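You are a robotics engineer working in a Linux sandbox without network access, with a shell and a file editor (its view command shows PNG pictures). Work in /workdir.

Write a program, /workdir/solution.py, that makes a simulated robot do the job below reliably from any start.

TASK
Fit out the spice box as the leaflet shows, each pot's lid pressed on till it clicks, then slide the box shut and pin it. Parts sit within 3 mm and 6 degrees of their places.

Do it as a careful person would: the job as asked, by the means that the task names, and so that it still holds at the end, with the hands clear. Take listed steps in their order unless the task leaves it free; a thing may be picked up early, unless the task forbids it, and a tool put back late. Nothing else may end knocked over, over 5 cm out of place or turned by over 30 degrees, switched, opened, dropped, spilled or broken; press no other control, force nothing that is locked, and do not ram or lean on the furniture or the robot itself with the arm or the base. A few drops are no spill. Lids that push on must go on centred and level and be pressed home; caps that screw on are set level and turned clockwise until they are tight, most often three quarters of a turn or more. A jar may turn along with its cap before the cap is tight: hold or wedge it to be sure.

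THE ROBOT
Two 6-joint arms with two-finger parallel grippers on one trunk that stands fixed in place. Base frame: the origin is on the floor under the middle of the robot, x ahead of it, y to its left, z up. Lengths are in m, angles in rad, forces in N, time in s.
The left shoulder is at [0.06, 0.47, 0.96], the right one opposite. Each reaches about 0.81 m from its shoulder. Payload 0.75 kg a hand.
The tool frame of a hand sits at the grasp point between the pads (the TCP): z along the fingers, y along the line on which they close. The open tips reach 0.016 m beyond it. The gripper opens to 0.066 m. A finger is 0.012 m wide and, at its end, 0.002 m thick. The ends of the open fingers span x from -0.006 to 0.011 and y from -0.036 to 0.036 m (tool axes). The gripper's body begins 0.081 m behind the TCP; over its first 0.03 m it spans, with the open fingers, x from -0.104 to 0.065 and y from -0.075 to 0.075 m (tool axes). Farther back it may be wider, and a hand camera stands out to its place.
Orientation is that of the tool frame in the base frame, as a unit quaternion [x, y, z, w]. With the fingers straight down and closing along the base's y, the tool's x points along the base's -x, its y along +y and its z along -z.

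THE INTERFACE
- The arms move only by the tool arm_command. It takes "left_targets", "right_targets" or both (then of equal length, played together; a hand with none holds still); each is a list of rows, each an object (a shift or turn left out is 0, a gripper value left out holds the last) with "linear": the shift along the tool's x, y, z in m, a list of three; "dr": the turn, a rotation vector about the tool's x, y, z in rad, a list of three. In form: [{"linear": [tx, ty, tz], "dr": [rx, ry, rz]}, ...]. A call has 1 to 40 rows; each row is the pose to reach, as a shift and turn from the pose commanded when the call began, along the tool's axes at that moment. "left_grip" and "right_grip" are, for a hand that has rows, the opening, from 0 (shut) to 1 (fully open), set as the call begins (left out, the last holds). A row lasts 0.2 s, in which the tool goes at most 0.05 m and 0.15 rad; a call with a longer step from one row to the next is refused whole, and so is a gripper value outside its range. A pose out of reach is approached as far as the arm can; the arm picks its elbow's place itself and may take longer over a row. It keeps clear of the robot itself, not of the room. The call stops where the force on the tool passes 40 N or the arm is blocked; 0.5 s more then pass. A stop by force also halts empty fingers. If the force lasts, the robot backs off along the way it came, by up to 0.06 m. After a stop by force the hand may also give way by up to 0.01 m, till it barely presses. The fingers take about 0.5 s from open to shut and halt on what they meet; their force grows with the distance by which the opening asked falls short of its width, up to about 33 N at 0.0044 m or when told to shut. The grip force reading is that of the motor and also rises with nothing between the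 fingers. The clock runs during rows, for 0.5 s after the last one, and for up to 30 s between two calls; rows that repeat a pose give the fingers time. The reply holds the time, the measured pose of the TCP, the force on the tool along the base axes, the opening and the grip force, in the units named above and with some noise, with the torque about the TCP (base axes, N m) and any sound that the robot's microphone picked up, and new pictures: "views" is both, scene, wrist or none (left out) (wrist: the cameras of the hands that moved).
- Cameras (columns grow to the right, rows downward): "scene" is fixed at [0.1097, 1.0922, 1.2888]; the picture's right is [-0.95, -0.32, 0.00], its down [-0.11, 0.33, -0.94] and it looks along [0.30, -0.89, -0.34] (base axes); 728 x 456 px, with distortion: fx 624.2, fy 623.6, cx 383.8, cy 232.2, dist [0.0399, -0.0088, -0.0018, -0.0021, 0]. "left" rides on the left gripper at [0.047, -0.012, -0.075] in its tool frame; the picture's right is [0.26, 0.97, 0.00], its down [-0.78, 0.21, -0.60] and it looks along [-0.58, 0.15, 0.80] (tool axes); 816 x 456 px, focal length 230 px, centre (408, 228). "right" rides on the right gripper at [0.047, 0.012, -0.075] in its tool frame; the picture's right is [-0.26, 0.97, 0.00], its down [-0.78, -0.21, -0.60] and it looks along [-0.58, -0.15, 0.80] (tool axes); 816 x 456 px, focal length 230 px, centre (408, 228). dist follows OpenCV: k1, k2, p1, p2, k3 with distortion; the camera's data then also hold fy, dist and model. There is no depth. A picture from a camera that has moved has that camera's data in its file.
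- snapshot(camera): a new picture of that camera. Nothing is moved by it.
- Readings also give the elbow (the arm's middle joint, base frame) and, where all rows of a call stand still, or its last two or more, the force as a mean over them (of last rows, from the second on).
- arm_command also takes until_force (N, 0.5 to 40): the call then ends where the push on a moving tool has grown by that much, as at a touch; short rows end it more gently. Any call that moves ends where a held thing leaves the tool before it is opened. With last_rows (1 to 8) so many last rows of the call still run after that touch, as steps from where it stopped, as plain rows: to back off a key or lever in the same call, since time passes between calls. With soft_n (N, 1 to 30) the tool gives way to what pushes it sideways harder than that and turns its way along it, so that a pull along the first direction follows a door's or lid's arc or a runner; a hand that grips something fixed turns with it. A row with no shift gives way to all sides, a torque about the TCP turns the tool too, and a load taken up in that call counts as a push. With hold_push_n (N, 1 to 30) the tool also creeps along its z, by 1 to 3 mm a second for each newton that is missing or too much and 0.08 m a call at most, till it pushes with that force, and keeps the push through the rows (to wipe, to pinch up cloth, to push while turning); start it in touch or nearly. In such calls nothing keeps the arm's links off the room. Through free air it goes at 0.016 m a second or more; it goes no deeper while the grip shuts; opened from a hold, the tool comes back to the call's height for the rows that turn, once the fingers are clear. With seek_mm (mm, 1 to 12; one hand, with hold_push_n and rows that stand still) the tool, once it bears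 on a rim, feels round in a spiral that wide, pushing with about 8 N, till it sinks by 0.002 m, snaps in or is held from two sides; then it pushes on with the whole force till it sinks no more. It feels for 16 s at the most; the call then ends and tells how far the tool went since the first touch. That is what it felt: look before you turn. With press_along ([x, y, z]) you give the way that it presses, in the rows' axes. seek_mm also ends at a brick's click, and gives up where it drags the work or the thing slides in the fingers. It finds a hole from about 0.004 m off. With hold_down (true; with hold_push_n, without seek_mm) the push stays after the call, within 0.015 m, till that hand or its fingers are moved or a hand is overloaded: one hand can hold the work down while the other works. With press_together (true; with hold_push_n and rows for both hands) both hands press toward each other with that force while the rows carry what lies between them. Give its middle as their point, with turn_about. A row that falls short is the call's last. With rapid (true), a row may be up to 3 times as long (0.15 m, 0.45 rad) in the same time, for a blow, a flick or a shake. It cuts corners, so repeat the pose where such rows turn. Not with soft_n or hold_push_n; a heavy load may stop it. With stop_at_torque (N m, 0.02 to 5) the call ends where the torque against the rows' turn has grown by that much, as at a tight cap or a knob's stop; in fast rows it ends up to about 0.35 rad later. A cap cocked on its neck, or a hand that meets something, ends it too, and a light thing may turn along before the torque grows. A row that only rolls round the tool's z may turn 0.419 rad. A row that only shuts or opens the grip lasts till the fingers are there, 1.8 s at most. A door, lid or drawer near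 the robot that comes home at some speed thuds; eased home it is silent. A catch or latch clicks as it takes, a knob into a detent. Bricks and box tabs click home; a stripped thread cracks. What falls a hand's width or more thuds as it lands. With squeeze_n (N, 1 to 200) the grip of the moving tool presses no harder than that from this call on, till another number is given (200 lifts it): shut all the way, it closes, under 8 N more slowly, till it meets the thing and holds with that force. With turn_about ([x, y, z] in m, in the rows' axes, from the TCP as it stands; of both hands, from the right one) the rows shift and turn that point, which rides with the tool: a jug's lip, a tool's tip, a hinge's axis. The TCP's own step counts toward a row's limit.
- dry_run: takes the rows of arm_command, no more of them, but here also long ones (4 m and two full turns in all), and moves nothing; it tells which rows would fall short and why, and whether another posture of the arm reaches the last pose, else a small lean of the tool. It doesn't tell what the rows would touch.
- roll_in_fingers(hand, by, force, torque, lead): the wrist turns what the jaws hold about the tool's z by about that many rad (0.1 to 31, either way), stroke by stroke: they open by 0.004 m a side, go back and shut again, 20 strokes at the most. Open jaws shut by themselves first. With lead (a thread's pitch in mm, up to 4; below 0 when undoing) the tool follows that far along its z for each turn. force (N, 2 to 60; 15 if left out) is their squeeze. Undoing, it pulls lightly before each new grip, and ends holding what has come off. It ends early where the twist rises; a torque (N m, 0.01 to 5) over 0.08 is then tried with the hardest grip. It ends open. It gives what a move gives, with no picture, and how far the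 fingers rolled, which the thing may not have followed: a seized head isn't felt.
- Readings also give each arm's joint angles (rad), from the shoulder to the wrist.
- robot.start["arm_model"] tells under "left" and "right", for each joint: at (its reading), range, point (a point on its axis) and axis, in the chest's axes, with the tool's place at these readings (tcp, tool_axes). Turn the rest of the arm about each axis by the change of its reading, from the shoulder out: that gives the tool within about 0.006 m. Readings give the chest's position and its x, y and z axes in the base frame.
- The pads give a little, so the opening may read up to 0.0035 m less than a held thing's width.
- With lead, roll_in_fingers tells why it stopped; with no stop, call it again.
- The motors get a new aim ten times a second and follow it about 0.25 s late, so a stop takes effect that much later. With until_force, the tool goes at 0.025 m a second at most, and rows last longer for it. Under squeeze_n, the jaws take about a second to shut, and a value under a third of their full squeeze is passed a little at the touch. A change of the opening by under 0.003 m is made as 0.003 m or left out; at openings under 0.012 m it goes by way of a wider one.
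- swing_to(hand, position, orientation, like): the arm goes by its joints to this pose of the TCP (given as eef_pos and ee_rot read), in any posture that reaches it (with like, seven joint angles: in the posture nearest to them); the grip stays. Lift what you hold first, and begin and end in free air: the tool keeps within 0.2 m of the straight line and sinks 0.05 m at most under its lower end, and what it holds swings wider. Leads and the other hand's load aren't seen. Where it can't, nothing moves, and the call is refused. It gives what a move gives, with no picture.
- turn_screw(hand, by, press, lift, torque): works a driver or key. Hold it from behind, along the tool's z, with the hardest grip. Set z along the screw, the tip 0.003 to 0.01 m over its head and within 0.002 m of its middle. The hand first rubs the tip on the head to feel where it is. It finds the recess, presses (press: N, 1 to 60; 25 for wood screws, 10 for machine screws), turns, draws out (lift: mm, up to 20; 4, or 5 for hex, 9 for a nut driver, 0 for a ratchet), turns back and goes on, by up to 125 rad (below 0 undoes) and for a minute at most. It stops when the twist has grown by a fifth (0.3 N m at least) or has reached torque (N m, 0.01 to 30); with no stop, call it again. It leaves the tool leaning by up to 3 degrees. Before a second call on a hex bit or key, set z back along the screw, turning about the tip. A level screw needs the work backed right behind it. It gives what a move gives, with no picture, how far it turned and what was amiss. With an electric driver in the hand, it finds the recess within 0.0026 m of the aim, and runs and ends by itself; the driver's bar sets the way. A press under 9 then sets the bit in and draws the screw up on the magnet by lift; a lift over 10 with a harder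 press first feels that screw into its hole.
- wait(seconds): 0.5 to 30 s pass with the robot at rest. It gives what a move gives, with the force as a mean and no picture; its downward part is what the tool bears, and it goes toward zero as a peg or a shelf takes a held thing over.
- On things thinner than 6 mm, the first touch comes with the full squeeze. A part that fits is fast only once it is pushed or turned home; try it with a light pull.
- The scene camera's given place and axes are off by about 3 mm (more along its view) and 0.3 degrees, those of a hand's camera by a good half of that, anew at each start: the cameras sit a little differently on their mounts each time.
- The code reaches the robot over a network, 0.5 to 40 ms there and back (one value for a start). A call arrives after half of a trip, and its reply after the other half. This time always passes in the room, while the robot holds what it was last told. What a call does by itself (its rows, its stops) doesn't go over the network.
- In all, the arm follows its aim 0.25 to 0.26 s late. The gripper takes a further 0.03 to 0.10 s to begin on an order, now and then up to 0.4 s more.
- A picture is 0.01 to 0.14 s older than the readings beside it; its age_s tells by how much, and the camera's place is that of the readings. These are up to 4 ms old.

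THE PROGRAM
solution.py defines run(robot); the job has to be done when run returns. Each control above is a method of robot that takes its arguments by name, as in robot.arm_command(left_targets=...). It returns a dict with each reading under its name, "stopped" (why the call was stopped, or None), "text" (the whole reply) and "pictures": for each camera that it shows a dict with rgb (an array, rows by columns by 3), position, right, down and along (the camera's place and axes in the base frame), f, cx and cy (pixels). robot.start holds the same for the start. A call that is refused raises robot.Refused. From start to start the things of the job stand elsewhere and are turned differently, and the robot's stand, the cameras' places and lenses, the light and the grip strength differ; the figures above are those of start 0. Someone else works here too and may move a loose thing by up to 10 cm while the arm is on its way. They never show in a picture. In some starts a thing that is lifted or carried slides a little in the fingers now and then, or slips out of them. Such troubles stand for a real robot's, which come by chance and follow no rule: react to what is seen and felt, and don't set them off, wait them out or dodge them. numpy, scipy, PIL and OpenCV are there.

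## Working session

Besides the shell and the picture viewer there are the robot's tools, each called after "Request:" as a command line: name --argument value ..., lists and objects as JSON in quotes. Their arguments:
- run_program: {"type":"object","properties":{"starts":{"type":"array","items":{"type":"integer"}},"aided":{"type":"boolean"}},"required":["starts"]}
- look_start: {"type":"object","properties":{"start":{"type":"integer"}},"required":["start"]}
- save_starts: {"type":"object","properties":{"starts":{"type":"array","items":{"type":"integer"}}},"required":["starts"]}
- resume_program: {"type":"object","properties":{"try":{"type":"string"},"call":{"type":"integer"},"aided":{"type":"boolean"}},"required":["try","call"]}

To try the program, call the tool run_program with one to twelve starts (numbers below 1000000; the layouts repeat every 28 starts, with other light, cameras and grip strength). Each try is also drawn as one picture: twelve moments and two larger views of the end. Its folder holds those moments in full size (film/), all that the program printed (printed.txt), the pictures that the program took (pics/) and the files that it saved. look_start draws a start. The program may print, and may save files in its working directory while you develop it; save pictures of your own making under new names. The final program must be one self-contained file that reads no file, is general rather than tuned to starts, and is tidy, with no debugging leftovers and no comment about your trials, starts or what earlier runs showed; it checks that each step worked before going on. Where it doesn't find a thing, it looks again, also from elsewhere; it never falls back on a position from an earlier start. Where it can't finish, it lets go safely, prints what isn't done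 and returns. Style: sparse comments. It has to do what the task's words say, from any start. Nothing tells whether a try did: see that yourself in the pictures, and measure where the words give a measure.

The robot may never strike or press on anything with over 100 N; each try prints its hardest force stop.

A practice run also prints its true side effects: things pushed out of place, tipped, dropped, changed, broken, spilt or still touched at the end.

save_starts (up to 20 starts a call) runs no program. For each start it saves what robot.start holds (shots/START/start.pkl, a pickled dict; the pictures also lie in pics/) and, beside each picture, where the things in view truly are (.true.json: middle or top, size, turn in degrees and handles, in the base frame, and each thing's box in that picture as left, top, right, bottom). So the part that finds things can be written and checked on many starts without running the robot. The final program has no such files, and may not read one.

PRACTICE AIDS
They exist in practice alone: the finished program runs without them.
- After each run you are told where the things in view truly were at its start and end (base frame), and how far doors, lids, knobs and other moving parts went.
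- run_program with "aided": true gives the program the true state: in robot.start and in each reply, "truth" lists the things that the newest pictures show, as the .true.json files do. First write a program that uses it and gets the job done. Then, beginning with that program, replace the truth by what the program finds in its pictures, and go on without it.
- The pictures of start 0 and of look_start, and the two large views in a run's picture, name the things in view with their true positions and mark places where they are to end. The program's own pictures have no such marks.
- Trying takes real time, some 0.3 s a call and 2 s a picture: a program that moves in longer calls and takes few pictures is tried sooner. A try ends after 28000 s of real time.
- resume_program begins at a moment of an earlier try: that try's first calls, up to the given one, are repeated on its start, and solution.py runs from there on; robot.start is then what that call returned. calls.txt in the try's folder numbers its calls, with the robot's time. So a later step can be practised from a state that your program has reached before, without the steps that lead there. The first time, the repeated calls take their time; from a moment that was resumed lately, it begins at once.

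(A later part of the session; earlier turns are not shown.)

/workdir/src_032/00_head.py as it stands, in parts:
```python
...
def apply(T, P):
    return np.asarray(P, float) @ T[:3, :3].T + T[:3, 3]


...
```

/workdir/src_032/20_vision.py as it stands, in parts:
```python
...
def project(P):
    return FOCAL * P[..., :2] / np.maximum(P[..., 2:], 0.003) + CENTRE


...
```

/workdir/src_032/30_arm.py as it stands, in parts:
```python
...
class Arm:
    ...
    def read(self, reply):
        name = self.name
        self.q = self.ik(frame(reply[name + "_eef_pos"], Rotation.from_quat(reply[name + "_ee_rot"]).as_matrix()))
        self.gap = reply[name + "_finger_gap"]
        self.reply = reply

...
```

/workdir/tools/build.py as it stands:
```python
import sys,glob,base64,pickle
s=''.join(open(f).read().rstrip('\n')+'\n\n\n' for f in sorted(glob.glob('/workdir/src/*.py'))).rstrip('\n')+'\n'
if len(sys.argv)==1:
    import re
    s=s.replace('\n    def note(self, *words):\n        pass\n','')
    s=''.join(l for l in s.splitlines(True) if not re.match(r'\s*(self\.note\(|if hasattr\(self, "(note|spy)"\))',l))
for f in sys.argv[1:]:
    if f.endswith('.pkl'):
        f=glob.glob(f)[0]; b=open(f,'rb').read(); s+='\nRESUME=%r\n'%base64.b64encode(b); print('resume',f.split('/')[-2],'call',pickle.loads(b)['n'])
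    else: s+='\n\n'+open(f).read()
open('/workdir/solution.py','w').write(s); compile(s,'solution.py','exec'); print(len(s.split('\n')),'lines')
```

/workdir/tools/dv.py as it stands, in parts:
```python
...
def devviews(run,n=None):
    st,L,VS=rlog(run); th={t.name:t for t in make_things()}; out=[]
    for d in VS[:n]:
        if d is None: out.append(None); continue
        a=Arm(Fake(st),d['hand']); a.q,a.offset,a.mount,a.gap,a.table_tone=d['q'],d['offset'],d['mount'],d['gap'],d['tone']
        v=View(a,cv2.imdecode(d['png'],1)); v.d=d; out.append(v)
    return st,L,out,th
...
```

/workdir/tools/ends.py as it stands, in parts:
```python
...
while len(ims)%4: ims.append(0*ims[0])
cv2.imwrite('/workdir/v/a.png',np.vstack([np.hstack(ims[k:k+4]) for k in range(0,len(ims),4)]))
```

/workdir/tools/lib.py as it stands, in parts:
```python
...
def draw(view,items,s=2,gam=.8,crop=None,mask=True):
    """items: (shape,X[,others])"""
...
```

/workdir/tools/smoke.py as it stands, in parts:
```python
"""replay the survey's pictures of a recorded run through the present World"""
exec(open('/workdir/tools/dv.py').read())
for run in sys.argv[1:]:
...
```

```bash
cd /workdir && export OMP_NUM_THREADS=1 OPENBLAS_NUM_THREADS=1 && python3 tools/build.py tools/dev.py whole.py && cat src/50_hands.py | sed -n 1,295p
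```

```text
2108 lines
# ---------------------------------------------------------------- looking, taking and putting

PAD = np.array([3, 0, 13]) * MM
HOVER = 0.04
LOOKOUTS = [(0.35, 0.1, 0), (0.42, 0.1, 0.25), (0.52, 0.15, 0.4), (0.55, 0.42, 0.4), (0.43, 0.42, 0.25), (0.33, 0.33, 0)]

# For things whose pose in the fingers is hard to see: how freely they may shift in depth, and tilt (rad) if firm and if slid.
PLAYS = {"divider": (0.2, 0.003, 0.003), "pin": (1.0, 0.008, 0.008), "pot lid": (1.0, 0.015, 0.025)}

Way = namedtuple("Way", "cost arm grip turn")


def above(T, height):
    return T + np.outer(np.r_[UP, 0], (0, 0, 0, height))


def within(A, B, shift, turn):
    d = twist(inv(A) @ B)
    return np.linalg.norm(d[:3]) < shift and np.linalg.norm(d[3:]) < turn


def between_pads(T, deeper=True):
    """The part of a small motion in the tool frame that the shut jaws allow."""
    return frame(PAD) @ nudge(twist(frame(-PAD) @ T @ frame(PAD)) * (1, 0, deeper, 0, 1, 0)) @ frame(-PAD)


class Grip:
    """A hand pose in a thing's frame; `turns` are the thing's poses that come to the same hold.

    Lengths in mm: the width held, the openings to come and to go with, and the room that the hand needs.
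    """

    def __init__(self, point, yaw, lean, width, opening, release, cost=0.0, rest=np.eye(4), tight=2.5, turns=TURNS[:1]):
        R = pointing(yaw, lean)
        self.tool, self.turns = inv(rest) @ frame(np.array(point) * MM - R @ PAD, R), turns
        self.width, self.opening, self.release, self.tight = np.array([width, opening, release, tight]) * MM
        self.cost = cost + abs(lean)


class Hands:
    def __init__(self, robot):
        self.robot = robot
        self.left, self.right = self.arms = [Arm(robot, "left"), Arm(robot, "right")]
        self.world = World(self.arms, make_things())
        self.things = {thing.name: thing for thing in self.world.things}
        self.askew, self.seen = False, []

    def side(self, arm):
        return 1 if arm is self.left else -1

    def family(self, thing):
        return [t for t in self.world.things if thing and (t is thing or t.holder is thing)]

    def travel(self, arm, goal, gap=None):
        """Take the hand to a pose, only as high over the things as it must go."""
        start, load = arm.pose, self.family(arm.held)
        P = hand_points(round(max(arm.gap, gap or 0), 3))
        if arm.held:
            P = np.vstack([P, arm.held.points(arm.held.local)])
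        floor = TABLE + 0.035 * any(not t.known for t in self.world.things)
        middle = (start[:3, 3] + goal[:3, 3]) / 2
        back = 0.3 * (arm.shoulder - middle) * (1, 1, 0) + middle
        ahead = pointing(np.arctan2(*(back - arm.shoulder)[1::-1]))
        for z in np.arange(min(start[2, 3], goal[2, 3], 1.0), 1.01, 0.015):
            ends = [above(T, max(z - T[2, 3], 0)) for T in (start, goal)]
            for via in ([], *([frame((*back[:2], z), R)] for R in (start[:3, :3], goal[:3, :3], ahead))):
                poses = [start, ends[0], *via, ends[1], goal]
                legs = [arm.route(A, B) if np.abs(A - B).max() > 1e-6 else [] for A, B in zip(poses, poses[1:])]
                if all(leg is not None for leg in legs):
                    sweep = (apply(arm.fk(q), P) for leg in legs[1:-1] for q in leg)
                    if all(min(Q[:, 2].min() - floor, self.world.clearance(Q, load, 0.5)) > 0.011 for Q in sweep):
                        return arm.follow([q for leg in legs for q in leg], gap)
        raise Trouble(f"no free way for the {arm.name} arm")

    def park(self, arm):
        rest = frame((0.24, 0.52 * self.side(arm), 0.98), pointing(0))
        if np.linalg.norm(arm.error(rest)[:3]) > 0.05:
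            self.travel(arm, rest)

    def use(self, arm):
        self.park(self.right if arm is self.left else self.left)

    def look(self, arm, seek=(), gap=None):
        view = arm.look(gap)
        if arm.held:
            self.feel(view)
        view.seen = self.seen = self.world.observe(view, seek)
        return view

    def feel(self, view):
        """Measure how the held thing sits in the fingers."""
        arm, thing = view.arm, view.arm.held
        lever = np.eye(6)
        lever[:3, 3:] = np.cross(apply(inv(arm.taken), PAD), np.eye(3)).T
        lever = lever @ np.kron(np.eye(2), arm.taken[:3, :3].T)
        (deep, tilt, droop), leans = PLAYS.get(thing.kind, (1.0, 0.03, 0.15)), [0]
        if thing.kind == "pin" and arm.fresh:  # it may have lain with its tip on the table, or been knocked
            tilt, droop, leans = 0.03, 0.03, 0.065 * np.arange(-2, 3)
        guesses = [inv(arm.mount) @ frame(PAD, rot((0, lean, 0))) @ frame(-PAD) @ arm.taken for lean in leans]
        plays = spread(1.2 * MM, 0.5 * MM, 1.2 * MM * deep, 0.012, tilt, 0.012), spread(4 * MM, 0.8 * MM, 4 * MM * deep, 0.012, droop, 0.012)
        others = self.world.occluders(view, thing)
        firm, slid = (view.scan(thing.in_hand, guesses, lever @ play @ lever.T, others) for play in plays)
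        for match in (firm, slid):
            match.quality *= np.abs(rotvec(arm.mount @ match.X @ inv(arm.taken))[::2]).max() < 0.06
        match = slid if slid.quality > firm.quality + 0.06 else firm
        self.note(f"feel {thing.name} q {firm.quality:.2f} {slid.quality:.2f} seen {match.seen:.2f} gap {arm.gap * 1000:.1f}", twist(frame(-PAD) @ arm.mount @ match.X @ arm.hold.tool @ frame(PAD)) * 1000)
        shown = match.seen > (0.5 if thing.kind == "pin" else 0.1)
        self.askew = shown and match.quality < 0.55
        if shown and not self.askew:
            thing.local, arm.fresh = arm.mount @ match.X, False
            arm.taken = between_pads(thing.local @ inv(arm.taken), match is slid) @ arm.taken

    def survey(self):
        """Calibrate the cameras and find the things."""
        world, views = self.world, []
        wanted = [thing for thing in world.things if "divider" not in thing.name]
        for arm in (self.right, self.left):
            self.use(arm)
            for k, (x, y, lean) in enumerate(LOOKOUTS):
                self.travel(arm, frame((x, y * self.side(arm), 0.97), pointing(0, lean)))
                if k == 0:
                    calibrate_camera(arm, [(arm.look(gap).rgb, arm.gap) for gap in (MAX_GAP, 0.045, 0.03)])
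                for gap in sorted((0.005, MAX_GAP), key=lambda gap: abs(gap - arm.gap)):
                    views.append(self.look(arm, [t for t in wanted if not t.known], gap))
                    views[-1].cache.clear()
        for arm in self.arms:
            world.doubt(arm, 0.002, 0.012)
        for thing in wanted:
            world.loosen(thing, 0.003, 0.02)
            if thing.known and thing.name in ("box", "rack"):
                world.orient(views, thing)
        for view in views:
            world.observe(view, [t for t in wanted if not t.known])
            view.cache.clear()
        world.find_furniture(views[::2])

    def inspect(self, point, seek, earlier=()):
        """Look at a point, from another side than the earlier views did."""
        holding = [arm for arm in self.arms if arm.held]
        point, height = np.r_[point[:2], TABLE + 0.02], 0.12 + 0.05 * bool(holding) + RNG.uniform(0, 0.03)
        sides = [unit(view.camera[:3, 3] - point) for view in earlier]
        options = []
        for arm in holding or self.arms:
            for R in (pointing(k * np.pi / 6, lean) for k in range(12) for lean in (0, 0.25, 0.5)):
                for ahead in (0.09, 0.0)[:1 + bool(earlier)]:
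                    T = frame(point - R @ (-ahead, 0, height), R)
                    apart = min((np.linalg.norm(unit((T @ arm.mount)[:3, 3] - point) - side) for side in sides), default=0)
                    options.append((arm.strain(T) + np.hypot(*R[:2, 2]) + RNG.uniform(0, 0.8) - 4 * min(apart, 0.5), arm, T))
        for cost, arm, T in sorted(options, key=lambda option: option[0]):
            if cost < np.inf and self.world.clearance(apply(T, hand_points(MAX_GAP)), self.family(arm.held)) > 0.02:
                self.use(arm)
                self.travel(arm, T, None if holding else MAX_GAP)
                return self.look(arm, seek)
        if point[0] < 0.4:
            raise Trouble("no hand can look at that place")
        return self.inspect(point - (0.06, 0, 0), seek, earlier)

    def find(self, thing):
        """Look for a thing, first round the place where it was, then all over the table; it stays unknown if that fails."""
        def look_at(point, earlier=()):
            return self.inspect(point, [thing] + [t for t in self.world.things if not t.known and t is not thing], earlier)

        last, views = thing.pose if thing.known else thing.last, []
        propped = thing.fallen and thing.misses % 3 == 2
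        for k in range(0 if last is None else 4):
            views.append(look_at(apply(last, thing.shape.middle) + RNG.normal(0, 0.01 * k, 3), views))
            if thing in self.seen and not propped:
                return
        thing.lose()
        if thing.home is not None and self.world.trace(views, thing):
            return
        for point in spots((0.42,), np.linspace(-0.48, 0.36, 5), 0) + spots((0.64,), np.linspace(0.36, -0.48, 5), 0):
            if thing in look_at(point).seen:
                return

    def best_pose(self, grip, poses, costs, gap, ignore, limit=np.inf):
        """Of some poses of a thing, the cheapest at which the hand has room with this grip: its cost and number."""
        best = None
        for k in np.argsort(costs)[:60]:
            if costs[k] >= limit:
                break
            Q = apply(poses[k] @ grip.tool, hand_points(gap))
            if Q[:, 2].min() < TABLE + 1 * MM:
                continue
            room = self.world.clearance(np.vstack([Q + h * UP for h in (0, 0.02, 0.05)]), ignore)
            if room > grip.tight and costs[k] + 100 * max(0.01 - room, 0) < limit:
                limit, best = costs[k] + 100 * max(0.01 - room, 0), k
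        return limit, best

    def ways(self, thing, grips, arms, ignore=(), spare=1.5):
        """The ways to take a thing where it lies, from the cheapest to those that cost `spare` more; misses shuffle them."""
        whim = 0.5 * np.clip(thing.misses - 1, 0, 4)
        options = [(arm.strain(thing.pose @ grip.turns @ grip.tool) + grip.cost + RNG.uniform(0, whim, len(grip.turns)), arm, grip)
                   for arm in arms for grip in grips]
        ways, limit = [], np.inf
        for costs, arm, grip in sorted(options, key=lambda option: option[0].min()):
            cost, k = self.best_pose(grip, thing.pose @ grip.turns, costs, grip.opening, [*self.family(thing), *ignore], limit)
            if k is not None:
                ways.append(Way(cost, arm, grip, grip.turns[k]))
                limit = min(limit, cost + spare)
        return sorted(ways, key=lambda way: way.cost)

    def plan(self, thing, ways, goals, costs=0.0):
        """The cheapest of the ways to get a thing to one of the goals: the way, and the goal's number."""
        limit, best = np.inf, (None, None)
        for way in ways:
            total = way.cost + costs + way.arm.strain(goals @ way.grip.tool)
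            limit, k = self.best_pose(way.grip, goals, total, way.grip.release, self.family(thing), limit)
            best = best if k is None else (way, k)
        return best

    def take(self, thing, way):
        """Pick a thing up; False if it is not where it was thought to be."""
        arm, grip, planned = way.arm, way.grip, thing.pose
        thing.misses += 1
        self.use(arm)
        self.travel(arm, above(planned @ way.turn @ grip.tool, HOVER), grip.opening)
        for height in (0.018, 0.0):
            seen = thing in self.look(arm, [thing]).seen
            self.note("take", thing.name, seen, twist(inv(planned) @ thing.pose) * 1000 if thing.known else None)
            if not (thing.known and (seen or height == 0) and within(planned, thing.pose, 0.007, 0.12)):
                arm.rise(0.02)
                if not seen or thing.fallen:
                    self.find(thing)
                return False
            T = above(thing.pose @ way.turn @ grip.tool, height)
            arm.move(T, step=0.007)
            if arm.error(T)[2] < -0.006:
                raise Trouble(f"the fingers came down on something at the {thing.name}")
            arm.trim(T, height=(1 if height == 0 else 3) * MM)
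        self.note("err", arm.error(T) * 1000)
        arm.taken = between_pads(inv(arm.pose) @ thing.pose @ way.turn @ grip.tool) @ inv(grip.tool)
        arm.grip(0, 5)
        self.note("gap", round(arm.gap * 1000, 1), arm.error(T) * 1000)
        if not max(0.3 * grip.width, grip.width - 4.5 * MM) < arm.gap < grip.width + 2.5 * MM:
            arm.grip(grip.opening)
            raise Trouble(f"the fingers did not close on the {thing.name} as they should")
        if thing.home is None or thing.place is not None and not thing.perched:
            thing.home = thing.settled(thing.pose)
        thing.put_in(arm, arm.taken)
        arm.held, arm.hold, arm.fresh = thing, grip, True
        return True

    def hand_for(self, arm, T, height=0.0):
        """The hand's pose that holds the thing this high above the pose T."""
        return above(T, height) @ inv(arm.held.local)

    def steer(self, arm, T, lead=(0, 0, 0), **tolerances):
        """Move the held thing to a nearby pose; its point `lead` matters most. False if it comes down on something."""
        goal = self.hand_for(arm, T)
        arm.move(goal, step=0.007)
        if arm.error(goal)[2] < -0.005:
            return False
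        arm.trim(goal, point=apply(arm.held.local, lead), **tolerances)
        return True

    def lift(self, arm):
        arm.rise(0.022)
        self.look(arm)

    def let_go(self, arm, holder=None):
        thing, T = arm.held, arm.held.pose
        arm.held, thing.trust = None, 2
        if holder:
            thing.put_in(holder, inv(holder.pose) @ T)
        else:
            self.world.lay(thing, T, 0.002, 0.04)
        arm.grip(arm.hold.release, 5)
        arm.rise(HOVER)

    def put_down(self, arm, T):
        self.travel(arm, self.hand_for(arm, T, 0.025))
        for attempt in range(5):
            self.look(arm)
            aim = shifted(T, attempt * 0.6 * MM * heading(2.4 * attempt))
            self.steer(arm, above(aim, 0.014), side=(0.5 if arm.held.kind == "divider" else 1.5) * MM, height=3 * MM)
            goal = self.hand_for(arm, aim, -0.001)
            arm.move(goal, step=0.005)
            if arm.error(goal)[2] > -0.007:
                break
            self.note("put_down stuck", arm.error(goal) * 1000)
        self.let_go(arm)

    def best_goal(self, arm, goals):
        """The number of the goal to which the held thing is best carried, if any."""
        return self.plan(arm.held, [Way(0, arm, arm.hold, None)], goals)[1]

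    def put_back(self, arm):
        arm.rise(HOVER)
        self.look(arm)
        goals = arm.held.home @ arm.hold.turns
        self.put_down(arm, goals[self.best_goal(arm, goals) or 0])

    def note(self, *words):
        pass
```

Request:
run_program --starts '[175]'

```text
start 175: the program ran to its end; ended at 1173 s after 692 calls; force stops 0; side effects: none; picture: runs/033_start175/film.png
truly, at the start (base frame, m): spice box middle [0.399, -0.178, 0.774], turned 178.0 degrees; slotted divider middle [0.535, -0.35, 0.765], turned -90.0 degrees; slotted divider middle [0.575, -0.35, 0.765], turned -90.0 degrees; red spice pot middle [0.493, -0.027, 0.756], turned -109.0 degrees; yellow spice pot middle [0.397, 0.246, 0.756], turned 19.0 degrees; green spice pot middle [0.585, 0.016, 0.756], turned -133.0 degrees; blue spice pot middle [0.339, -0.027, 0.756], turned 149.0 degrees; sliding lid middle [0.431, -0.481, 0.749], turned 87.0 degrees; locking pin middle [0.522, -0.163, 0.747], turned -4.0 degrees; red pot lid middle [0.593, 0.157, 0.751], turned -105.0 degrees; yellow pot lid middle [0.58, -0.088, 0.751], turned -108.0 degrees; green pot lid middle [0.387, 0.062, 0.751], turned -64.0 degrees; blue pot lid middle [0.529, 0.252, 0.751], turned -64.0 degrees; leaflet middle [0.774, -0.083, 0.873], turned -89.0 degrees
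truly, at the end (base frame, m): spice box middle [0.386, -0.27, 0.774], turned 91.0 degrees; sliding lid middle [0.385, -0.267, 0.806], turned 91.0 degrees; locking pin middle [0.384, -0.203, 0.807], turned 32.0 degrees; blue pot lid middle [0.416, -0.239, 0.783], turned -92.0 degrees
troubles: ['the red pot lid did not click']
```

```bash
cd /workdir && wc -l solution.py final_032.py && ls runs/033_start175 && awk '/===== press on the red/,/===== press on the yellow/' runs/033_start175/notes.txt | cut -c1-170 | head -120
```

```text
  2107 solution.py
  2012 final_032.py
  4119 total
calls.txt
ck_00.pkl
ck_01.pkl
ck_02.pkl
ck_03.pkl
ck_04.pkl
ck_05.pkl
ck_06.pkl
ck_07.pkl
ck_08.pkl
ck_09.pkl
ck_10.pkl
ck_11.pkl
ck_12.pkl
film
film.png
log.pkl
notes.txt
pics
printed.txt
solution.py
[286 v93] ===== press on the red lid
[286 v93] CHECK 07
[287 v93] fetch red pot lid None
[287 v93] relocate red pot lid present 16.44 ('left', np.float64(0.91), 0.45, array([  386. ,   -58. , -1047.2]), 'total 0.63')
[290 v94] take red pot lid True [ 0.3 -0.2  0.   0.   0.   0. ]
[296 v95] take red pot lid True [ 0.4 -0.2  0.   0.   0.   0. ]
[297 v95] err [ 0.2  0.6 -0.4  3.8 -1.1 -2.8]
[298 v95] gap 12.4 [-1.   0.9 -0.7  5.   5.2 -0.8]
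[300 v96] feel red pot lid q 0.90 0.90 seen 0.62 gap 12.4 [ 0.   0.1  0.   7.8 -4.5 -3.8]
[302 v97] feel red pot lid q 0.90 0.90 seen 0.62 gap 12.2 [ 0.   0.1  0.1  7.8 -5.2 -3.8]
[306 v97] fetch red pot lid (np.float64(0.23), 0.0)
[309 v98]   track red pot lid q 0.67 seen 0.94 like 0.72 False
[309 v98] take red pot lid True [-0.8  0.6  0.   0.   0.   0. ]
[311 v99]   track red pot lid q 0.60 seen 0.81 like 0.51 False
[311 v99] take red pot lid True [-0.8  0.7  0.   0.   0.   0. ]
[316 v99] err [ 0.6  0.2  0.5  4.6 -2.8 -0.7]
[317 v99] gap 12.4 [ 0.6  0.1  0.5  4.6 -2.8 -0.7]
[319 v100] feel red pot lid q 0.73 0.73 seen 0.58 gap 12.4 [-0.7 -0.  -0.8 -1.3  5.1  0. ]
[321 v101] feel red pot lid q 0.74 0.75 seen 0.58 gap 12.4 [-0.4 -0.  -1.7 -1.6 -1.4  0. ]
[321 v101] locate red pot q 0.66 seen 0.39 like 0.33 [ 0.7  3.6  0.  -0.1  0.9  0. ]
[323 v102] feel red pot lid q 0.76 0.77 seen 0.58 gap 12.4 [-0.3 -0.  -1.5 -2.8  6.2  0. ]
[327 v103] feel red pot lid q 0.67 0.67 seen 0.58 gap 12.4 [-0.2 -0.  -1.7 -2.2 10.3  0. ]
[327 v103] rel [-1.1 -0.2 27.7 -4.2  6.7 -0.8] True [ 387.  -270.8 1578.9]
[329 v104] feel red pot lid q 0.55 0.57 seen 0.45 gap 12.4 [-1.5  0.5 -4.3 -1.2 12.7 -0.1]
[329 v104] rel [ 0.3  0.5  8.9 -2.5 -1.5  3.1] True [ 387.  -270.6 1579.6]
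[331 v105] feel red pot lid q 0.70 0.58 seen 0.36 gap 12.4 [ 2.4  0.1 -0.2  0.8 17.7 -0. ]
[331 v105] rel [-2.3  0.8  2.6 -1.1  5.7  7.5] True [ 387.  -270.5 1580.6]
[335 v106] feel red pot lid q 0.68 0.51 seen 0.39 gap 12.4 [ 2.4  0.3  0.3  2.8 11.9  0.4]
[335 v106] rel [ -0.1   0.6   1.7  -1.  -10.    1.1] True [ 387.1 -270.5 1581. ]
[336 v106] push 8 [ 0.4 -0.7 -1.3 -5.1  5.9 -3.1]
[337 v106] push 14 [ 0.7 -0.7 -1.2 -5.1  3.9 -3.1]
[338 v106] push 20 [ 0.8 -0.5 -1.  -3.1  3.9 -3.1]
[339 v106] push 26 [ 0.9 -0.2 -0.7 -3.   1.9 -1.1]
[340 v106] push 30 [ 1.2 -0.2 -0.5 -5.  -0.1 -3.2]
[342 v107] feel red pot lid q 0.72 0.72 seen 0.39 gap 12.4 [ 2.1  0.  -0.8 -3.9 25.4  0. ]
[342 v107] rel [-0.4 -0.1  2.6  6.1 12.9  4.7] True [ 387.  -270.5 1581.7]
[342 v107] TROUBLE the red pot lid did not click
[344 v108] feel red pot lid q 0.49 0.51 seen 0.57 gap 12.4 [ 1.2  0.2 -3.3  1.9 49.3  0.2]
[346 v109] feel red pot lid q 0.61 0.37 seen 0.57 gap 12.4 [ 0.2 -0.1 -2.3  5.2 29.3 -0.2]
[348 v109] put_down stuck [ 0.3 -0.5 -7.3 -0.5  3.6 -1.8]
[349 v110] feel red pot lid q 0.66 0.44 seen 0.57 gap 12.4 [ 0.1 -0.  -1.9  9.  34.4 -0.1]
[354 v110] fetch red pot lid (np.float64(0.22), 0.0)
[356 v111] take red pot lid True [-2.  -0.1  0.   0.   0.   0. ]
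[359 v112]   track red pot lid q 0.60 seen 0.82 like 0.53 False
[359 v112] take red pot lid True [-2.   0.2  0.   0.   0.   0. ]
[363 v112] err [ 0.1  0.4  0.7 11.4 -2.3  3.5]
[364 v112] gap 12.4 [-0.3  0.1  0.8  6.9 -2.   3.5]
[366 v113] feel red pot lid q 0.74 0.74 seen 0.58 gap 12.4 [-0.7 -0.  -1.   0.9 -1.2  0. ]
[368 v114] feel red pot lid q 0.69 0.69 seen 0.58 gap 12.4 [-0.5 -0.  -1.4 -5.1  8.3  0. ]
[368 v114] locate red pot q 0.81 seen 0.33 like 0.50 [-2.8 -2.8  0.1 -0.2 -0.   0. ]
[370 v115] feel red pot lid q 0.73 0.73 seen 0.58 gap 12.4 [-0.5 -0.1 -1.5  1.5  3.6  0. ]
[372 v116] feel red pot lid q 0.71 0.71 seen 0.58 gap 12.4 [-0.4 -0.1 -1.6  0.2  6.1  0. ]
[372 v116] rel [-0.7  0.3 28.2  7.7  2.6  3.4] True [ 386.6 -271.5 1577.4]
[377 v117] feel red pot lid q 0.75 0.75 seen 0.42 gap 12.4 [-0.3 -0.1 -1.5  2.7 13.3  0. ]
[377 v117] rel [ 0.5 -1.4 10.9 -4.7  0.3 -2.3] True [ 386.4 -271.7 1575.9]
[380 v118] feel red pot lid q 0.69 0.68 seen 0.43 gap 12.4 [-0.3 -0.1 -1.5  5.1 20.8 -0. ]
[380 v118] rel [-0.1  0.1 11.6 -0.1 11.   6.3] True [ 386.2 -271.7 1574.8]
[383 v119] feel red pot lid q 0.72 0.73 seen 0.34 gap 12.4 [-0.2 -0.  -2.1  3.1 -9.2 -0. ]
[383 v119] rel [ -0.3   0.6   1.9   3.4 -28.4   5.2] True [ 386.1 -271.9 1575.6]
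[385 v120] feel red pot lid q 0.77 0.79 seen 0.37 gap 12.4 [  0.1   0.1  -2.5  -1.1 -13.6  -0. ]
[385 v120] rel [ 0.2 -0.5  2.5  9.4 -7.  -1.5] True [ 386.  -271.9 1575.6]
[386 v120]    >> None ['heard: snap']
[386 v120] push 8 [-1.5 -0.7 -0.3 -6.9  4.8  5.7]
[388 v121] feel red pot lid q 0.73 0.77 seen 0.38 gap 12.4 [  0.1   0.   -2.5  -1.2 -12.6  -0. ]
[388 v121] rel [ 0.4 -0.9  0.9 -1.4  0.4 -1.3] True [ 386.  -272.  1575.4]
[394 v122] feel red pot lid q 0.70 0.71 seen 0.58 gap 12.4 [  0.1   0.1  -2.6   0.  -10.9   0. ]
[394 v122] rel [ 0.5 -0.9  0.9 -1.1  3.7  0.6] True [ 386.  -272.  1576.1]
[398 v123] feel red pot lid q 0.66 0.66 seen 0.50 gap 12.4 [ -0.   -0.   -2.4   2.8 -13.3   0. ]
[398 v123] rel [-0.  -0.   0.3 -0.3 -3.1 -1. ] True [ 386.  -272.1 1576.3]
[401 v124] locate red pot lid q 0.65 seen 0.84 like 0.50 [ 0.3  0.1 -0.2 -5.6 -4.4  0. ]
[401 v124] confirm red pot lid True [ 0.3  0.  -0.2]
[401 v124] ===== press on the yellow lid
```

```bash
cd /workdir && cat tools/dev.py && cat tools/dv.py | head -60
```

```text
import pickle, traceback, time
np.set_printoptions(suppress=True,linewidth=170,precision=1)
class Tap:
    def __init__(s,robot): s.r=robot; s.start=robot.start; s.Refused=robot.Refused; s.log=[]; s.tag=''; s.n=0
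    def __getattr__(s,k):
        def f(**kw):
            rep=getattr(s.r,k)(**kw); s.n+=1; s.log.append((s.tag,{a:b for a,b in rep.items() if a!='pictures'},{'call':k}))
            odd=[l for l in rep['text'].split('\n') if not l.startswith(('clock','left','right','chest')) and l.strip()]
            if odd or rep['stopped']: NOTE('   >>',rep['stopped'],odd)
            return rep
        return f
    def dump(s): pickle.dump((s.start,s.log,VIEWS),open('log.pkl','wb'))
VIEWS=[]; TAP=[]
def NOTE(*w):
    with open('notes.txt','a') as f: print('[%d v%d]'%(TAP[0].n,len(VIEWS)-1),*w,file=f)
Hands.note=World.note=lambda s,*w:NOTE(*w)
_look=Hands.look
def look(s,arm,*a,**k):
    VIEWS.append(None); v=_look(s,arm,*a,**k); b=inv(v.camera)
    VIEWS[-1]=dict(png=cv2.imencode('.png',v.rgb)[1],hand=arm.name,q=v.q,offset=arm.offset,mount=arm.mount,gap=arm.gap,tone=arm.table_tone,X={t.name:b@t.pose for t in s.world.things if t.known},held=arm.held and arm.held.name,seen=[t.name for t in v.seen],n=TAP[0].n,truth=arm.reply.get('truth'))
    return v
Hands.look=look
def tapped(fn):
    def run(robot):
        r=Tap(robot); TAP[:]=[r]; t0=time.time()
        try: fn(r)
        except Exception: NOTE(traceback.format_exc()); print(traceback.format_exc()[-400:])
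        finally: NOTE('real %.0f s'%(time.time()-t0)); r.dump()
    return run

RESUME=None
def CHECK(H,name):
    ref=lambda o:('@',o.name) if isinstance(o,(Thing,Arm)) else ('G',dict(o.__dict__)) if isinstance(o,Grip) else None if isinstance(o,tuple) else o
    pack=lambda o,skip:{k:ref(v) for k,v in o.__dict__.items() if k not in skip}
    S=dict(start={k:v for k,v in H.robot.start.items() if k in('arm_model','chest position') or k.startswith(('left','right'))},n=TAP[0].n,
      things={t.name:pack(t,('shape','rest','least','turns','sides','in_hand','in_box')) for t in H.world.things},arms={a.name:pack(a,('robot',))|{'reply':{k:v for k,v in a.reply.items() if k not in('pictures','arm_model')}} for a in H.arms},
      world=pack(H.world,('arms','things')),job=pack(H,('robot','left','right','arms','world','things','seen')))
    pickle.dump(S,open('ck_%s.pkl'%name,'wb')); NOTE('CHECK',name)
def BEGIN(robot,cls):
    if RESUME is None: return cls(robot)
    import base64
    S=pickle.loads(base64.b64decode(RESUME)); robot.start=S['start']; robot.n=S['n']; H=cls(robot); N={**H.things,'left':H.left,'right':H.right}
    def val(v):
        if isinstance(v,tuple) and len(v)==2 and isinstance(v[0],str):
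            if v[0]=='@': return N[v[1]]
            if v[0]=='G': g=Grip.__new__(Grip); g.__dict__.update(v[1]); return g
        return v
    for o,d in [(N[k],d) for k,d in {**S['things'],**S['arms']}.items()]+[(H.world,S['world']),(H,S['job'])]:
        for k,v in d.items(): setattr(o,k,val(v))
    if len(H.world.cov)==54:
        old=H.world.cov; idx=list(range(12))+[12+6*k+j for k in range(14) for j in (0,1,5)]; H.world.cov=np.zeros((96,96)); H.world.cov[np.ix_(idx,idx)]=old
        for k,t in enumerate(H.world.things):
            t.index=slice(12+6*k,18+6*k); t.last=None
            if t.place is not None: t.place=upright(*t.place[:2],TABLE,t.place[2])@t.rest
    if H.things['sliding lid'].holder is H.box and H.at==12: H.box.shape=shut_box_shape(); H.things['sliding lid'].joined=True
    if H.at: H.things['rack'].shape=rack_shape(False)
    return H
exec(open('/workdir/tools/lib.py').read())
def devviews(run,n=None):
    st,L,VS=rlog(run); th={t.name:t for t in make_things()}; out=[]
    for d in VS[:n]:
        if d is None: out.append(None); continue
        a=Arm(Fake(st),d['hand']); a.q,a.offset,a.mount,a.gap,a.table_tone=d['q'],d['offset'],d['mount'],d['gap'],d['tone']
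        v=View(a,cv2.imdecode(d['png'],1)); v.d=d; out.append(v)
    return st,L,out,th
def ribs(gap=2.4,t=2,z1=39,z2=45,mouth=4.5,deep=5,cx=-2.5):
    L=[]
    for k in range(4):
        R=rot((0,0,k*np.pi/2))
        for s in (-1,1):
            x=62-deep
            P=[(x,s*gap,6.3),(x,s*gap,z1),(x,s*mouth,z2),(x,s*(mouth+t),z2-.8),(x,s*(gap+t),z1),(x,s*(gap+t),6.3)]
            l=outline(*P)+[((x,s*mouth,z2),(62,s*mouth,z2)),((x,s*(mouth+t),z2-.8),(62,s*(mouth+t),z2-.8))]
            L+=[np.array(e)@R.T+(cx,0,0) for e in l]
    return Shape(L,step=1.2)
```

```bash
cd /workdir && cat src/20_vision.py && sed -n 1,211p src/10_shapes.py | grep -n -A22 "def lid_shape\|def pot_shape\|def pot_lid" ; cat tools/lib.py
```

```text
# ---------------------------------------------------------------- pictures

FOCAL = 229.7
CENTRE = np.array([407.5, 227.5])
TABLE = 0.74

# Colours against the table's: mean and spread of log(red / green), log(blue / green) and log(brightness).
COLOURS = {"red": ((0.92, -0.03, 0.0), (0.22, 0.1, 0.45)), "yellow": ((0.14, -1.0, 0.1), (0.1, 0.25, 0.35)),
           "green": ((-0.65, -0.4, -0.35), (0.2, 0.13, 0.45)), "blue": ((-0.28, 0.56, -0.25), (0.18, 0.16, 0.5)),
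           "walnut": ((0.39, -0.22, -0.2), (0.06, 0.08, 0.4)), "maple": ((0.01, -0.13, 0.24), (0.07, 0.12, 0.18)),
           "oak": ((0.16, -0.13, -0.24), (0.04, 0.05, 0.25)), "rim": ((0.03, -0.13, 0.15), (0.07, 0.09, 0.25)),
           "brass": ((0.14, -0.75, -0.1), (0.09, 0.23, 0.4))}


def project(P):
    return FOCAL * P[..., :2] / np.maximum(P[..., 2:], 0.003) + CENTRE


def lookup(image, u):
    x, y = np.clip(np.rint(u), 0, [image.shape[1] - 1, image.shape[0] - 1]).astype(int).reshape(-1, 2).T
    return image[y, x].reshape(u.shape[:-1] + image.shape[2:])


def image_motion(R, C, T):
    """For camera points C on edges along T: the edges' normals, and how far a shift moves the points along them."""
    normal = unit(np.c_[T[:, 2] * C[:, 1] - T[:, 1] * C[:, 2], T[:, 0] * C[:, 2] - T[:, 2] * C[:, 0]])
    z = np.maximum(C[:, 2:], 0.003)
    return normal, np.c_[normal, -(normal * C[:, :2]).sum(1, keepdims=True) / z] * FOCAL / z @ R


class Match:
    """A shape's pose in the camera frame, with the information behind it and how well its edges were met."""

    def __init__(self, X, info=None, pull=None, quality=0.0, seen=0.0):
        self.X, self.info, self.pull, self.quality, self.seen = X, info, pull, quality, seen


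class View:
    """One picture of a hand camera."""

    def __init__(self, arm, rgb):
        self.arm, self.q, self.rgb = arm, arm.q, rgb
        self.image = np.sqrt(rgb.astype(np.float32) * 255)
        self.free = np.zeros(rgb.shape[:2], np.uint8)
        self.free[4:-4, 4:-4] = 1
        for corners in fingers(FINGER_CORNERS, arm.gap):
            hull = cv2.convexHull(np.rint(project(apply(inv(arm.mount), corners * MM))).astype(np.int32))
            cv2.fillConvexPoly(self.free, hull, 0)
            cv2.polylines(self.free, [hull], True, 0, 7)
        self.cache = {}

    @property
    def camera(self):
        return self.arm.fk(self.q + self.arm.offset) @ self.arm.mount

    def shows(self, C):
        return (C[..., 2] > 0.01) & (lookup(self.free, project(C)) > 0)

    def colour(self, name):
        """How much each pixel looks like this colour, from 0 to 1."""
        if "tone" not in self.cache:
            rgb = cv2.GaussianBlur(self.rgb.astype(np.float32), (0, 0), 0.8) + 5
            tone = np.log(np.dstack([rgb[..., 0] / rgb[..., 1], rgb[..., 2] / rgb[..., 1], rgb.max(2)]))
            C = apply(inv(self.camera), spots(np.arange(0.34, 0.7, 0.006), np.arange(-0.52, 0.46, 0.01), TABLE))
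            table = lookup(tone, project(C[self.shows(C)])).reshape(-1, 3)
            table = table[(np.abs(table[:, :2] - (0.06, -0.22)) < (0.2, 0.26)).all(1)]
            if len(table) > 150:
                self.arm.table_tone = np.median(table, 0)
            self.cache["tone"] = tone - self.arm.table_tone.astype(np.float32)
        if name not in self.cache:
            mean, spread = np.float32(COLOURS[name])
            self.cache[name] = 1 / (1 + ((((self.cache["tone"] - mean) / spread) ** 2).sum(2) / 7) ** 3)
        return self.cache[name]

    def contrast(self):
        """For eight directions, how near each pixel is to an edge across that direction."""
        if "contrast" not in self.cache:
            gx, gy = (cv2.Sobel(cv2.GaussianBlur(self.image, (0, 0), 0.7), -1, k, 1 - k) / 8 for k in (1, 0))
            xx, xy, yy = (gx * gx).sum(2), (gx * gy).sum(2), (gy * gy).sum(2)
            maps = []
            for c, s, _ in map(heading, np.arange(8) * np.pi / 8):
                across = np.float32(c * c) * xx + np.float32(2 * c * s) * xy + np.float32(s * s) * yy
                strong = (across / (xx + yy + 30)) ** 3
                maps.append(cv2.GaussianBlur(cv2.dilate(strong, np.ones((3, 3))), (0, 0), 1.2))
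            self.cache["contrast"] = np.dstack(maps)
        return self.cache["contrast"]

    def edginess(self, C, along):
        """How near the camera points C are to edges that run in the directions `along`."""
        u = project(C)
        d = project(C + 0.001 * along) - u
        bins = np.rint(np.arctan2(d[..., 0], -d[..., 1]) * 8 / np.pi).astype(int) % 8
        return np.take_along_axis(lookup(self.contrast(), u), bins[..., None], -1)[..., 0]

    def visible(self, X, P, solids, shrink=0.4 * MM):
        """Which points P of the frame X are in plain view; solids are (shape, pose in the camera frame)."""
        C = apply(X, P)
        ok = self.shows(C)
        for shape, Y in solids:
            if ok.any():
                back = inv(Y)
                ok[ok] = ~shape.hides(apply(back, C[ok]), back[:3, 3], shrink)
        return ok

    def likeness(self, shape, X, others=()):
        """How well the picture has the shape's colours at this pose: the worst colour counts."""
        scores = []
        for colour, P in shape.skin.items():
            ok = self.visible(X, P, [*others, (shape, X)][:len(others) + (colour != "brass")])
            if ok.sum() < 2 and not scores:
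                return 0.0
            if ok.sum() >= 2:
                scores.append(lookup(self.colour(colour), project(apply(X, P[ok]))).mean())
        return min(scores)

    def resemblance(self, shape, X, others):
        """Roughly how well the picture has the shape's edges and colours at each of many poses."""
        eyes = np.linalg.inv(X)[:, :3, 3]

        def shown(P):
            hidden = shape.hides(np.tile(P, (len(X), 1)), np.repeat(eyes, len(P), 0))
            return (self.visible(np.eye(4), placed(X, P).reshape(-1, 3), others) & ~hidden).reshape(len(X), -1)

        some = np.flatnonzero(shape.sure)[::1 + shape.sure.sum() // 70]
        P, ok = shape.points[some], shown(shape.points[some])
        edges = self.edginess(placed(X, P), placed(X, shape.tangents[some]) - X[:, None, :3, 3])
        score = 0.1 + (edges * ok).sum(1) / (ok.sum(1) + 0.2 * len(P))
        for colour, P in shape.skin.items():
            ok = shown(P) | (colour == "brass")
            score *= 0.15 + (lookup(self.colour(colour), project(placed(X, P))) * ok).sum(1) / (ok.sum(1) + 0.5)
        return score

    def peaks(self, u, normal, reach):
        """The four strongest edges within `reach` pixels along each normal: their offsets and weights."""
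        s = np.arange(-reach - 3, reach + 3.01, 0.5)
        profile = 0
        for k in range(-2, 3):
            at = np.float32((u + k * normal[:, ::-1] * (-1, 1))[:, None] + s[:, None] * normal[:, None])
            profile = profile + cv2.remap(self.image, at[..., 0], at[..., 1], cv2.INTER_LINEAR, None, cv2.BORDER_REPLICATE)
        g = np.linalg.norm(gaussian_filter1d(profile, 1.2, axis=1, order=1), axis=2) * 0.4
        tops = np.where((g[:, 1:-1] > g[:, :-2]) & (g[:, 1:-1] >= g[:, 2:]) & (np.abs(s[1:-1]) <= reach), g[:, 1:-1], 0)
        k, row = np.argsort(-tops, 1)[:, :4], np.arange(len(u))[:, None]
        a, b, c, strength = g[row, k], g[row, k + 1], g[row, k + 2], tops[row, k]
        offsets = s[k + 1] + np.clip(0.25 * (a - c) / np.minimum(a - 2 * b + c, -1e-9), -0.5, 0.5)
        return offsets, strength ** 2 / (strength ** 2 + 16) * np.sqrt(strength / (strength.max(1, keepdims=True) + 1e-6))

    def fit(self, shape, guess, prior, others=()):
        """Fit a shape to the picture's edges; `prior` is the covariance of the guess, in the shape's frame."""
        X, stiff, reach = guess, np.linalg.inv(prior + 1e-9 * np.eye(6)), None
        for _ in range(6):
            P, T, sure = shape.edges(inv(X)[:3, 3])
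            ok = self.visible(X, P, others)
            if (ok & sure).sum() < 8:
                return Match(guess)
            P, T, C = P[ok], T[ok] @ X[:3, :3].T, apply(X, P[ok])
            normal, J = image_motion(X[:3, :3], C, T)
            J = np.c_[J, np.cross(P, J)]
            spacing = np.linalg.norm(project(C + shape.step * T) - project(C), axis=1)
            share = np.minimum(spacing / 5, 1)
            last = reach == 3
            reach = int(np.clip(reach / 3 if reach else 2.7 * np.sqrt(np.percentile((J @ prior * J).sum(1), 85)) + 2, 3, 30))
            offsets, weights = self.peaks(project(C), normal, reach)
            d, w, met = consensus(J, offsets, weights, share, stiff, twist(inv(guess) @ X), reach)
            X = X @ nudge(d)
            if last:
                break
        A = J.T * w * share / 0.5 ** 2
        return Match(X, A @ J, A @ (met - J @ d), np.average(w, weights=spacing * sure[ok]), ok[sure].mean())

    def scan(self, shape, guesses, prior, others=()):
        return max((self.fit(shape, guess, prior, others) for guess in guesses), key=lambda match: match.quality)


def consensus(J, offsets, weights, share, stiff, gone, reach):
    """The pose step that most edge points agree on, with each point's weight and offset."""
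    width = max(0.7, reach / 10)
    steps = np.zeros((1, 6))
    if reach > 3:
        chance = (weights ** 3 * share[:, None]).ravel() + 1e-9
        pick = RNG.choice(len(chance), (900, 7), p=chance / chance.sum())
        A = J[pick // 4] * (np.arange(7) < RNG.integers(3, 8, (900, 1)))[..., None]
        b = (A * offsets.ravel()[pick][..., None]).sum(1) - stiff @ gone
        steps = np.vstack([steps, np.linalg.solve(A.transpose(0, 2, 1) @ A + stiff, b[..., None])[..., 0]])
    for k in range(7):
        some = slice(None, None, 1 + len(J) // 120 if k == 0 else 1)
        votes = weights[some] * np.exp(-0.5 * (((steps @ J[some].T)[..., None] - offsets[some]) / width) ** 2)
        score = (votes.max(2) * share[some]).sum(1) * some.step - 0.5 * ((steps + gone) @ stiff * (steps + gone)).sum(1)
        best = np.argsort(-score)[:12]
        w, met = votes[best].max(2), offsets[some][np.arange(votes.shape[1]), votes[best].argmax(2)]
        if k < 6:
            A = J[some].T * (w * share[some] * some.step / width ** 2)[:, None]
            steps = np.linalg.solve(A @ J[some] + stiff, A @ met[..., None] - (stiff @ gone)[:, None])[..., 0]
    return steps[best[0]], w[0], met[0]


def calibrate_camera(arm, shots):
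    """Find the camera's place on the hand from the fingers' edges in pictures (rgb, opening)."""
    prior = np.diag(np.array([1.5 * MM] * 3 + [0.0018] * 3) ** 2)
    nominal = inv(MOUNTS[arm.name])
    info, pull = np.linalg.inv(prior), np.zeros(6)
    ends = FINGER_EDGES + 0.07 * (FINGER_EDGES[:, ::-1] - FINGER_EDGES)
    for rgb, gap in shots:
        view = View(arm, rgb)
        view.free[4:-4, 4:-4] = 1
        match = view.fit(Shape(np.vstack(fingers(ends, gap)), step=2), nominal, prior)
        info += match.info
        pull += match.info @ twist(inv(nominal) @ match.X) + match.pull
    arm.mount = inv(nominal @ nudge(np.linalg.solve(info, pull)))
167:def pot_shape(colour):
168-    return Shape(rings=[*POT_RIM, (25, 2, BOTH)], faint=[(25, 21, NEAR), (25, 22.3, NEAR)],
169-                 drums=[(25, 0, 25, 31)], skin={colour: circlet(25, 10, 16), "rim": circlet(22.8, 32)}, step=2.5)
170-
171-
172-def rim_shape():
173-    return Shape(rings=POT_RIM, skin={"rim": circlet(22.8, 32)}, step=2.5)
174-
175-
176:def lid_shape(colour):
177-    return Shape(rings=[(25, 6, BOTH), (25, 9.5, FAR)], faint=[(23.5, 11, NEAR), (7, 11, NEAR), (7, 20.5, BOTH), (5.5, 22, BOTH)],
178-                 drums=[(25, 6, 25, 9.5), (7, 11, 7, 20.5)], skin={colour: circlet(19, 11) + circlet(12, 11, 4) + [(0, 0, 22)]}, step=2.5)
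179-
180-
181-def pin_shape(tip_weight=1):
182-    return Shape(rings=[(6.72, 43.3, BOTH), (6.72, 31.05, BOTH), *[(1.58, 0, BOTH)] * tip_weight], faint=[(4.7, 45.2, BOTH)],
183-                 drums=[(1.58, 0, 2.87, 3), (2.87, 3, 2.87, 31.05), (6.72, 31.05, 6.72, 43.3)],
184-                 skin={"brass": circlet(4.5, 34) + circlet(4.5, 40) + circlet(1.5, 12, 4) + circlet(1.5, 23, 4)}, step=1.4)
185-
186-
187-# The finger at +y, measured from its pad, and the places of the hand cameras, in the tool frame.
188-FINGER_EDGES = np.array([[(-2.1, 0.15, 15.03), (-26.51, 6.83, -53.3)], [(7.68, 2.23, 16.3), (18.65, 24.85, -37.11)],
189-                         [(-16.44, 7.12, -55.75), (17, 7.57, -55.83)], [(10.62, 5.79, -44.04), (19.48, 7.26, -53.47)],
190-                         [(-0.98, -0.02, 15.64), (7.99, 0.15, 16.01)], [(2.01, 2.04, -3.69), (10.25, 6.06, -44.08)],
191-                         [(1.04, 2.16, -3.05), (-17.99, 7.32, -56.34)]])
192-FINGER_CORNERS = np.array([(-2, 0, 16), (8, 0, 16), (8, 2.3, 16), (-2, 2.3, 16), (18.7, 25, -37), (-27, 7, -54),
193-                           (19, 5, -40), (25, 27, -47), (27, 7, -52), (29, 29, -57), (20, 30, -68), (-25, 30, -68), (-25, 7, -68)])
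194-MOUNTS = {"left": nudge(np.array([0.047, -0.0126, -0.076, -0.5440, -0.4184, 1.2638])),
195-          "right": nudge(np.array([0.047, 0.0126, -0.076, -0.4478, -0.5823, 1.7594]))}
196-
197-
198-def fingers(points, gap):
import sys,glob,time
sys.path.insert(0,'/workdir/tools')
for f in sorted(glob.glob('/workdir/src/*.py')): exec(compile(open(f).read(),f,'exec'))
from common import *
np.set_printoptions(suppress=True,linewidth=170,precision=2)
class Fake:
    def __init__(s,st): s.start=st
def draw(view,items,s=2,gam=.8,crop=None,mask=True):
    """items: (shape,X[,others])"""
    im=cv2.resize(((view.rgb/255.)**gam*255).astype('u1'),None,fx=s,fy=s,interpolation=cv2.INTER_CUBIC)
    if mask:
        m=cv2.resize(view.free,None,fx=s,fy=s,interpolation=cv2.INTER_NEAREST); cv2.drawContours(im,cv2.findContours(m,cv2.RETR_LIST,cv2.CHAIN_APPROX_NONE)[0],-1,(255,0,255),1)
    for it in items:
        sh,X=it[:2]; P,T,_=sh.edges(inv(X)[:3,3]); ok=view.visible(X,P,[(sh,X)]+[o[:2] for o in items if o is not it])
        for q in project(apply(X,P[ok])): cv2.circle(im,tuple(np.round(((q+.5)*s-.5)*16).astype(int)),12,(0,255,255),-1,cv2.LINE_AA,4)
    if crop is not None:
        c,w,h=crop; x=int(np.clip(c[0]*s-w/2,0,im.shape[1]-w)); y=int(np.clip(c[1]*s-h/2,0,im.shape[0]-h)); im=im[y:y+h,x:x+w]
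    return im
def cov(*s): return np.diag(np.array(s,float)**2)
def shapefit(views,maker,par,free,iters=8):
    """views: [view,X]"""
    par=dict(par); m=len(free)
    for it in range(iters):
        sh=maker(**par); H=np.eye(m+6*len(views)); H[m:,m:]*=1e3; g=np.zeros(len(H)); rs=[]
        alt=[maker(**{**par,k:par[k]+1e-4}) for k in free]
        for j,(v,X,*oth) in enumerate(views):
            eye=inv(X)[:3,3]; P,T,_=sh.edges(eye); ok=v.visible(X,P,[(sh,X)]+oth); C=apply(X,P[ok])
            n,J3=image_motion(X[:3,:3],C,T[ok]@X[:3,:3].T); off,w=v.peaks(project(C),n,3)
            e=w*np.exp(-.5*(off/(1.5 if it<iters/2 else .7))**2); k=e.argmax(1); r=np.arange(len(k)); ww=e[r,k]; o=off[r,k]
            J=np.zeros((len(k),len(H))); J[:,m+6*j:m+6*j+6]=np.c_[J3,np.cross(P[ok],J3)]
            for i,a in enumerate(alt):
                P2,_,_=a.edges(eye)
                if len(P2)==len(P): J[:,i]=((P2-P)[ok]*J3).sum(1)/1e-4
            H+=J.T@(ww[:,None]*J); g+=J.T@(ww*o); rs.append(ww.mean())
        d=np.linalg.solve(H,g)
        for i,k in enumerate(free): par[k]+=d[i]
        for j,v in enumerate(views): v[1]=v[1]@nudge(d[m+6*j:m+6*j+6])
    print({k:round(float(v),2) for k,v in par.items()},np.round(rs,2))
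    return par
def truth_of(T):
    out={}
    for t in T:
        n=t['name']
        n={'spice box':'box','locking pin':'pin'}.get(n,n).replace('spice pot','pot')
        if 'rack' in n: n='rack'
        if 'sliding' in n: n='sliding lid'
        out[n]=t
    return out
def drawworld(w,v,s=1,**k):
    b=inv(v.camera); return draw(v,[(t.shape,b@t.pose) for t in w.things if t.known],s,**k)
def survey_data(run):
    st,L=rlog(run); A={h:Arm(Fake(st),h) for h in('left','right')}; T=list(st['truth'])
    S=[(list(r['pictures'])[0],r) for tag,r,c in L if tag=='survey']
    for h,r in S: T+=r['truth']
    for h,a in A.items(): calibrate_camera(a,[(st['pictures'][h]['rgb'],.0661)])
    return st,A,S,truth_of(T[::-1]),T
def truth_world(A,tr,T,i):
    w=World(list(A.values()),make_things()); th={t.name:t for t in w.things}
    for t in w.things:
        if t.name in tr and t.name!='rack':
            c=tr[t.name]; w.lay(t,(*c['centre'][:2],(c['yaw']+(-90 if t.name=='pin' else 0))*DEG),.003 if t.name=='pin' else .0005,.008)
    xs=sorted({tuple(t['centre'][:2]) for t in T if 'divider' in t['name']})
    w.lay(th['rack'],(*np.mean(xs,0),0),.0005,.002)
    th['lower divider'].put_in(th['rack'],upright(-.02,0,.006,np.pi/2)); th['upper divider'].put_in(th['rack'],upright(.02,0,.006,np.pi/2))
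    return w,th
RUNS=sorted(d.split('/')[-1] for d in glob.glob('/workdir/runs/00[78]_*'))
```

```bash
cd /workdir && export OMP_NUM_THREADS=1 OPENBLAS_NUM_THREADS=1 && cat > /tmp/o.py <<'E'
exec(open('/workdir/tools/dv.py').read())
st,L,V,th=devviews('033_start175',125)
ims=[]
for k in (100,101,102,103,104,105,106,107,108,116,117,119):
    v=V[k]; X=v.d['X']; sh=th['red pot lid'].in_hand
    c=project(apply(X['red pot lid'],np.array([0,0,.01])))
    a=draw(v,[(sh,X['red pot lid'])],3,.6,(c,440,330),False)
    cv2.putText(a,str(k),(3,20),0,.7,(255,255,0),2); ims.append(a)
cv2.imwrite('/workdir/v/a.png',np.vstack([np.hstack(ims[i:i+4]) for i in (0,4,8)])[...,::-1])
E
python3 /tmp/o.py
```

```text
(no output)
```

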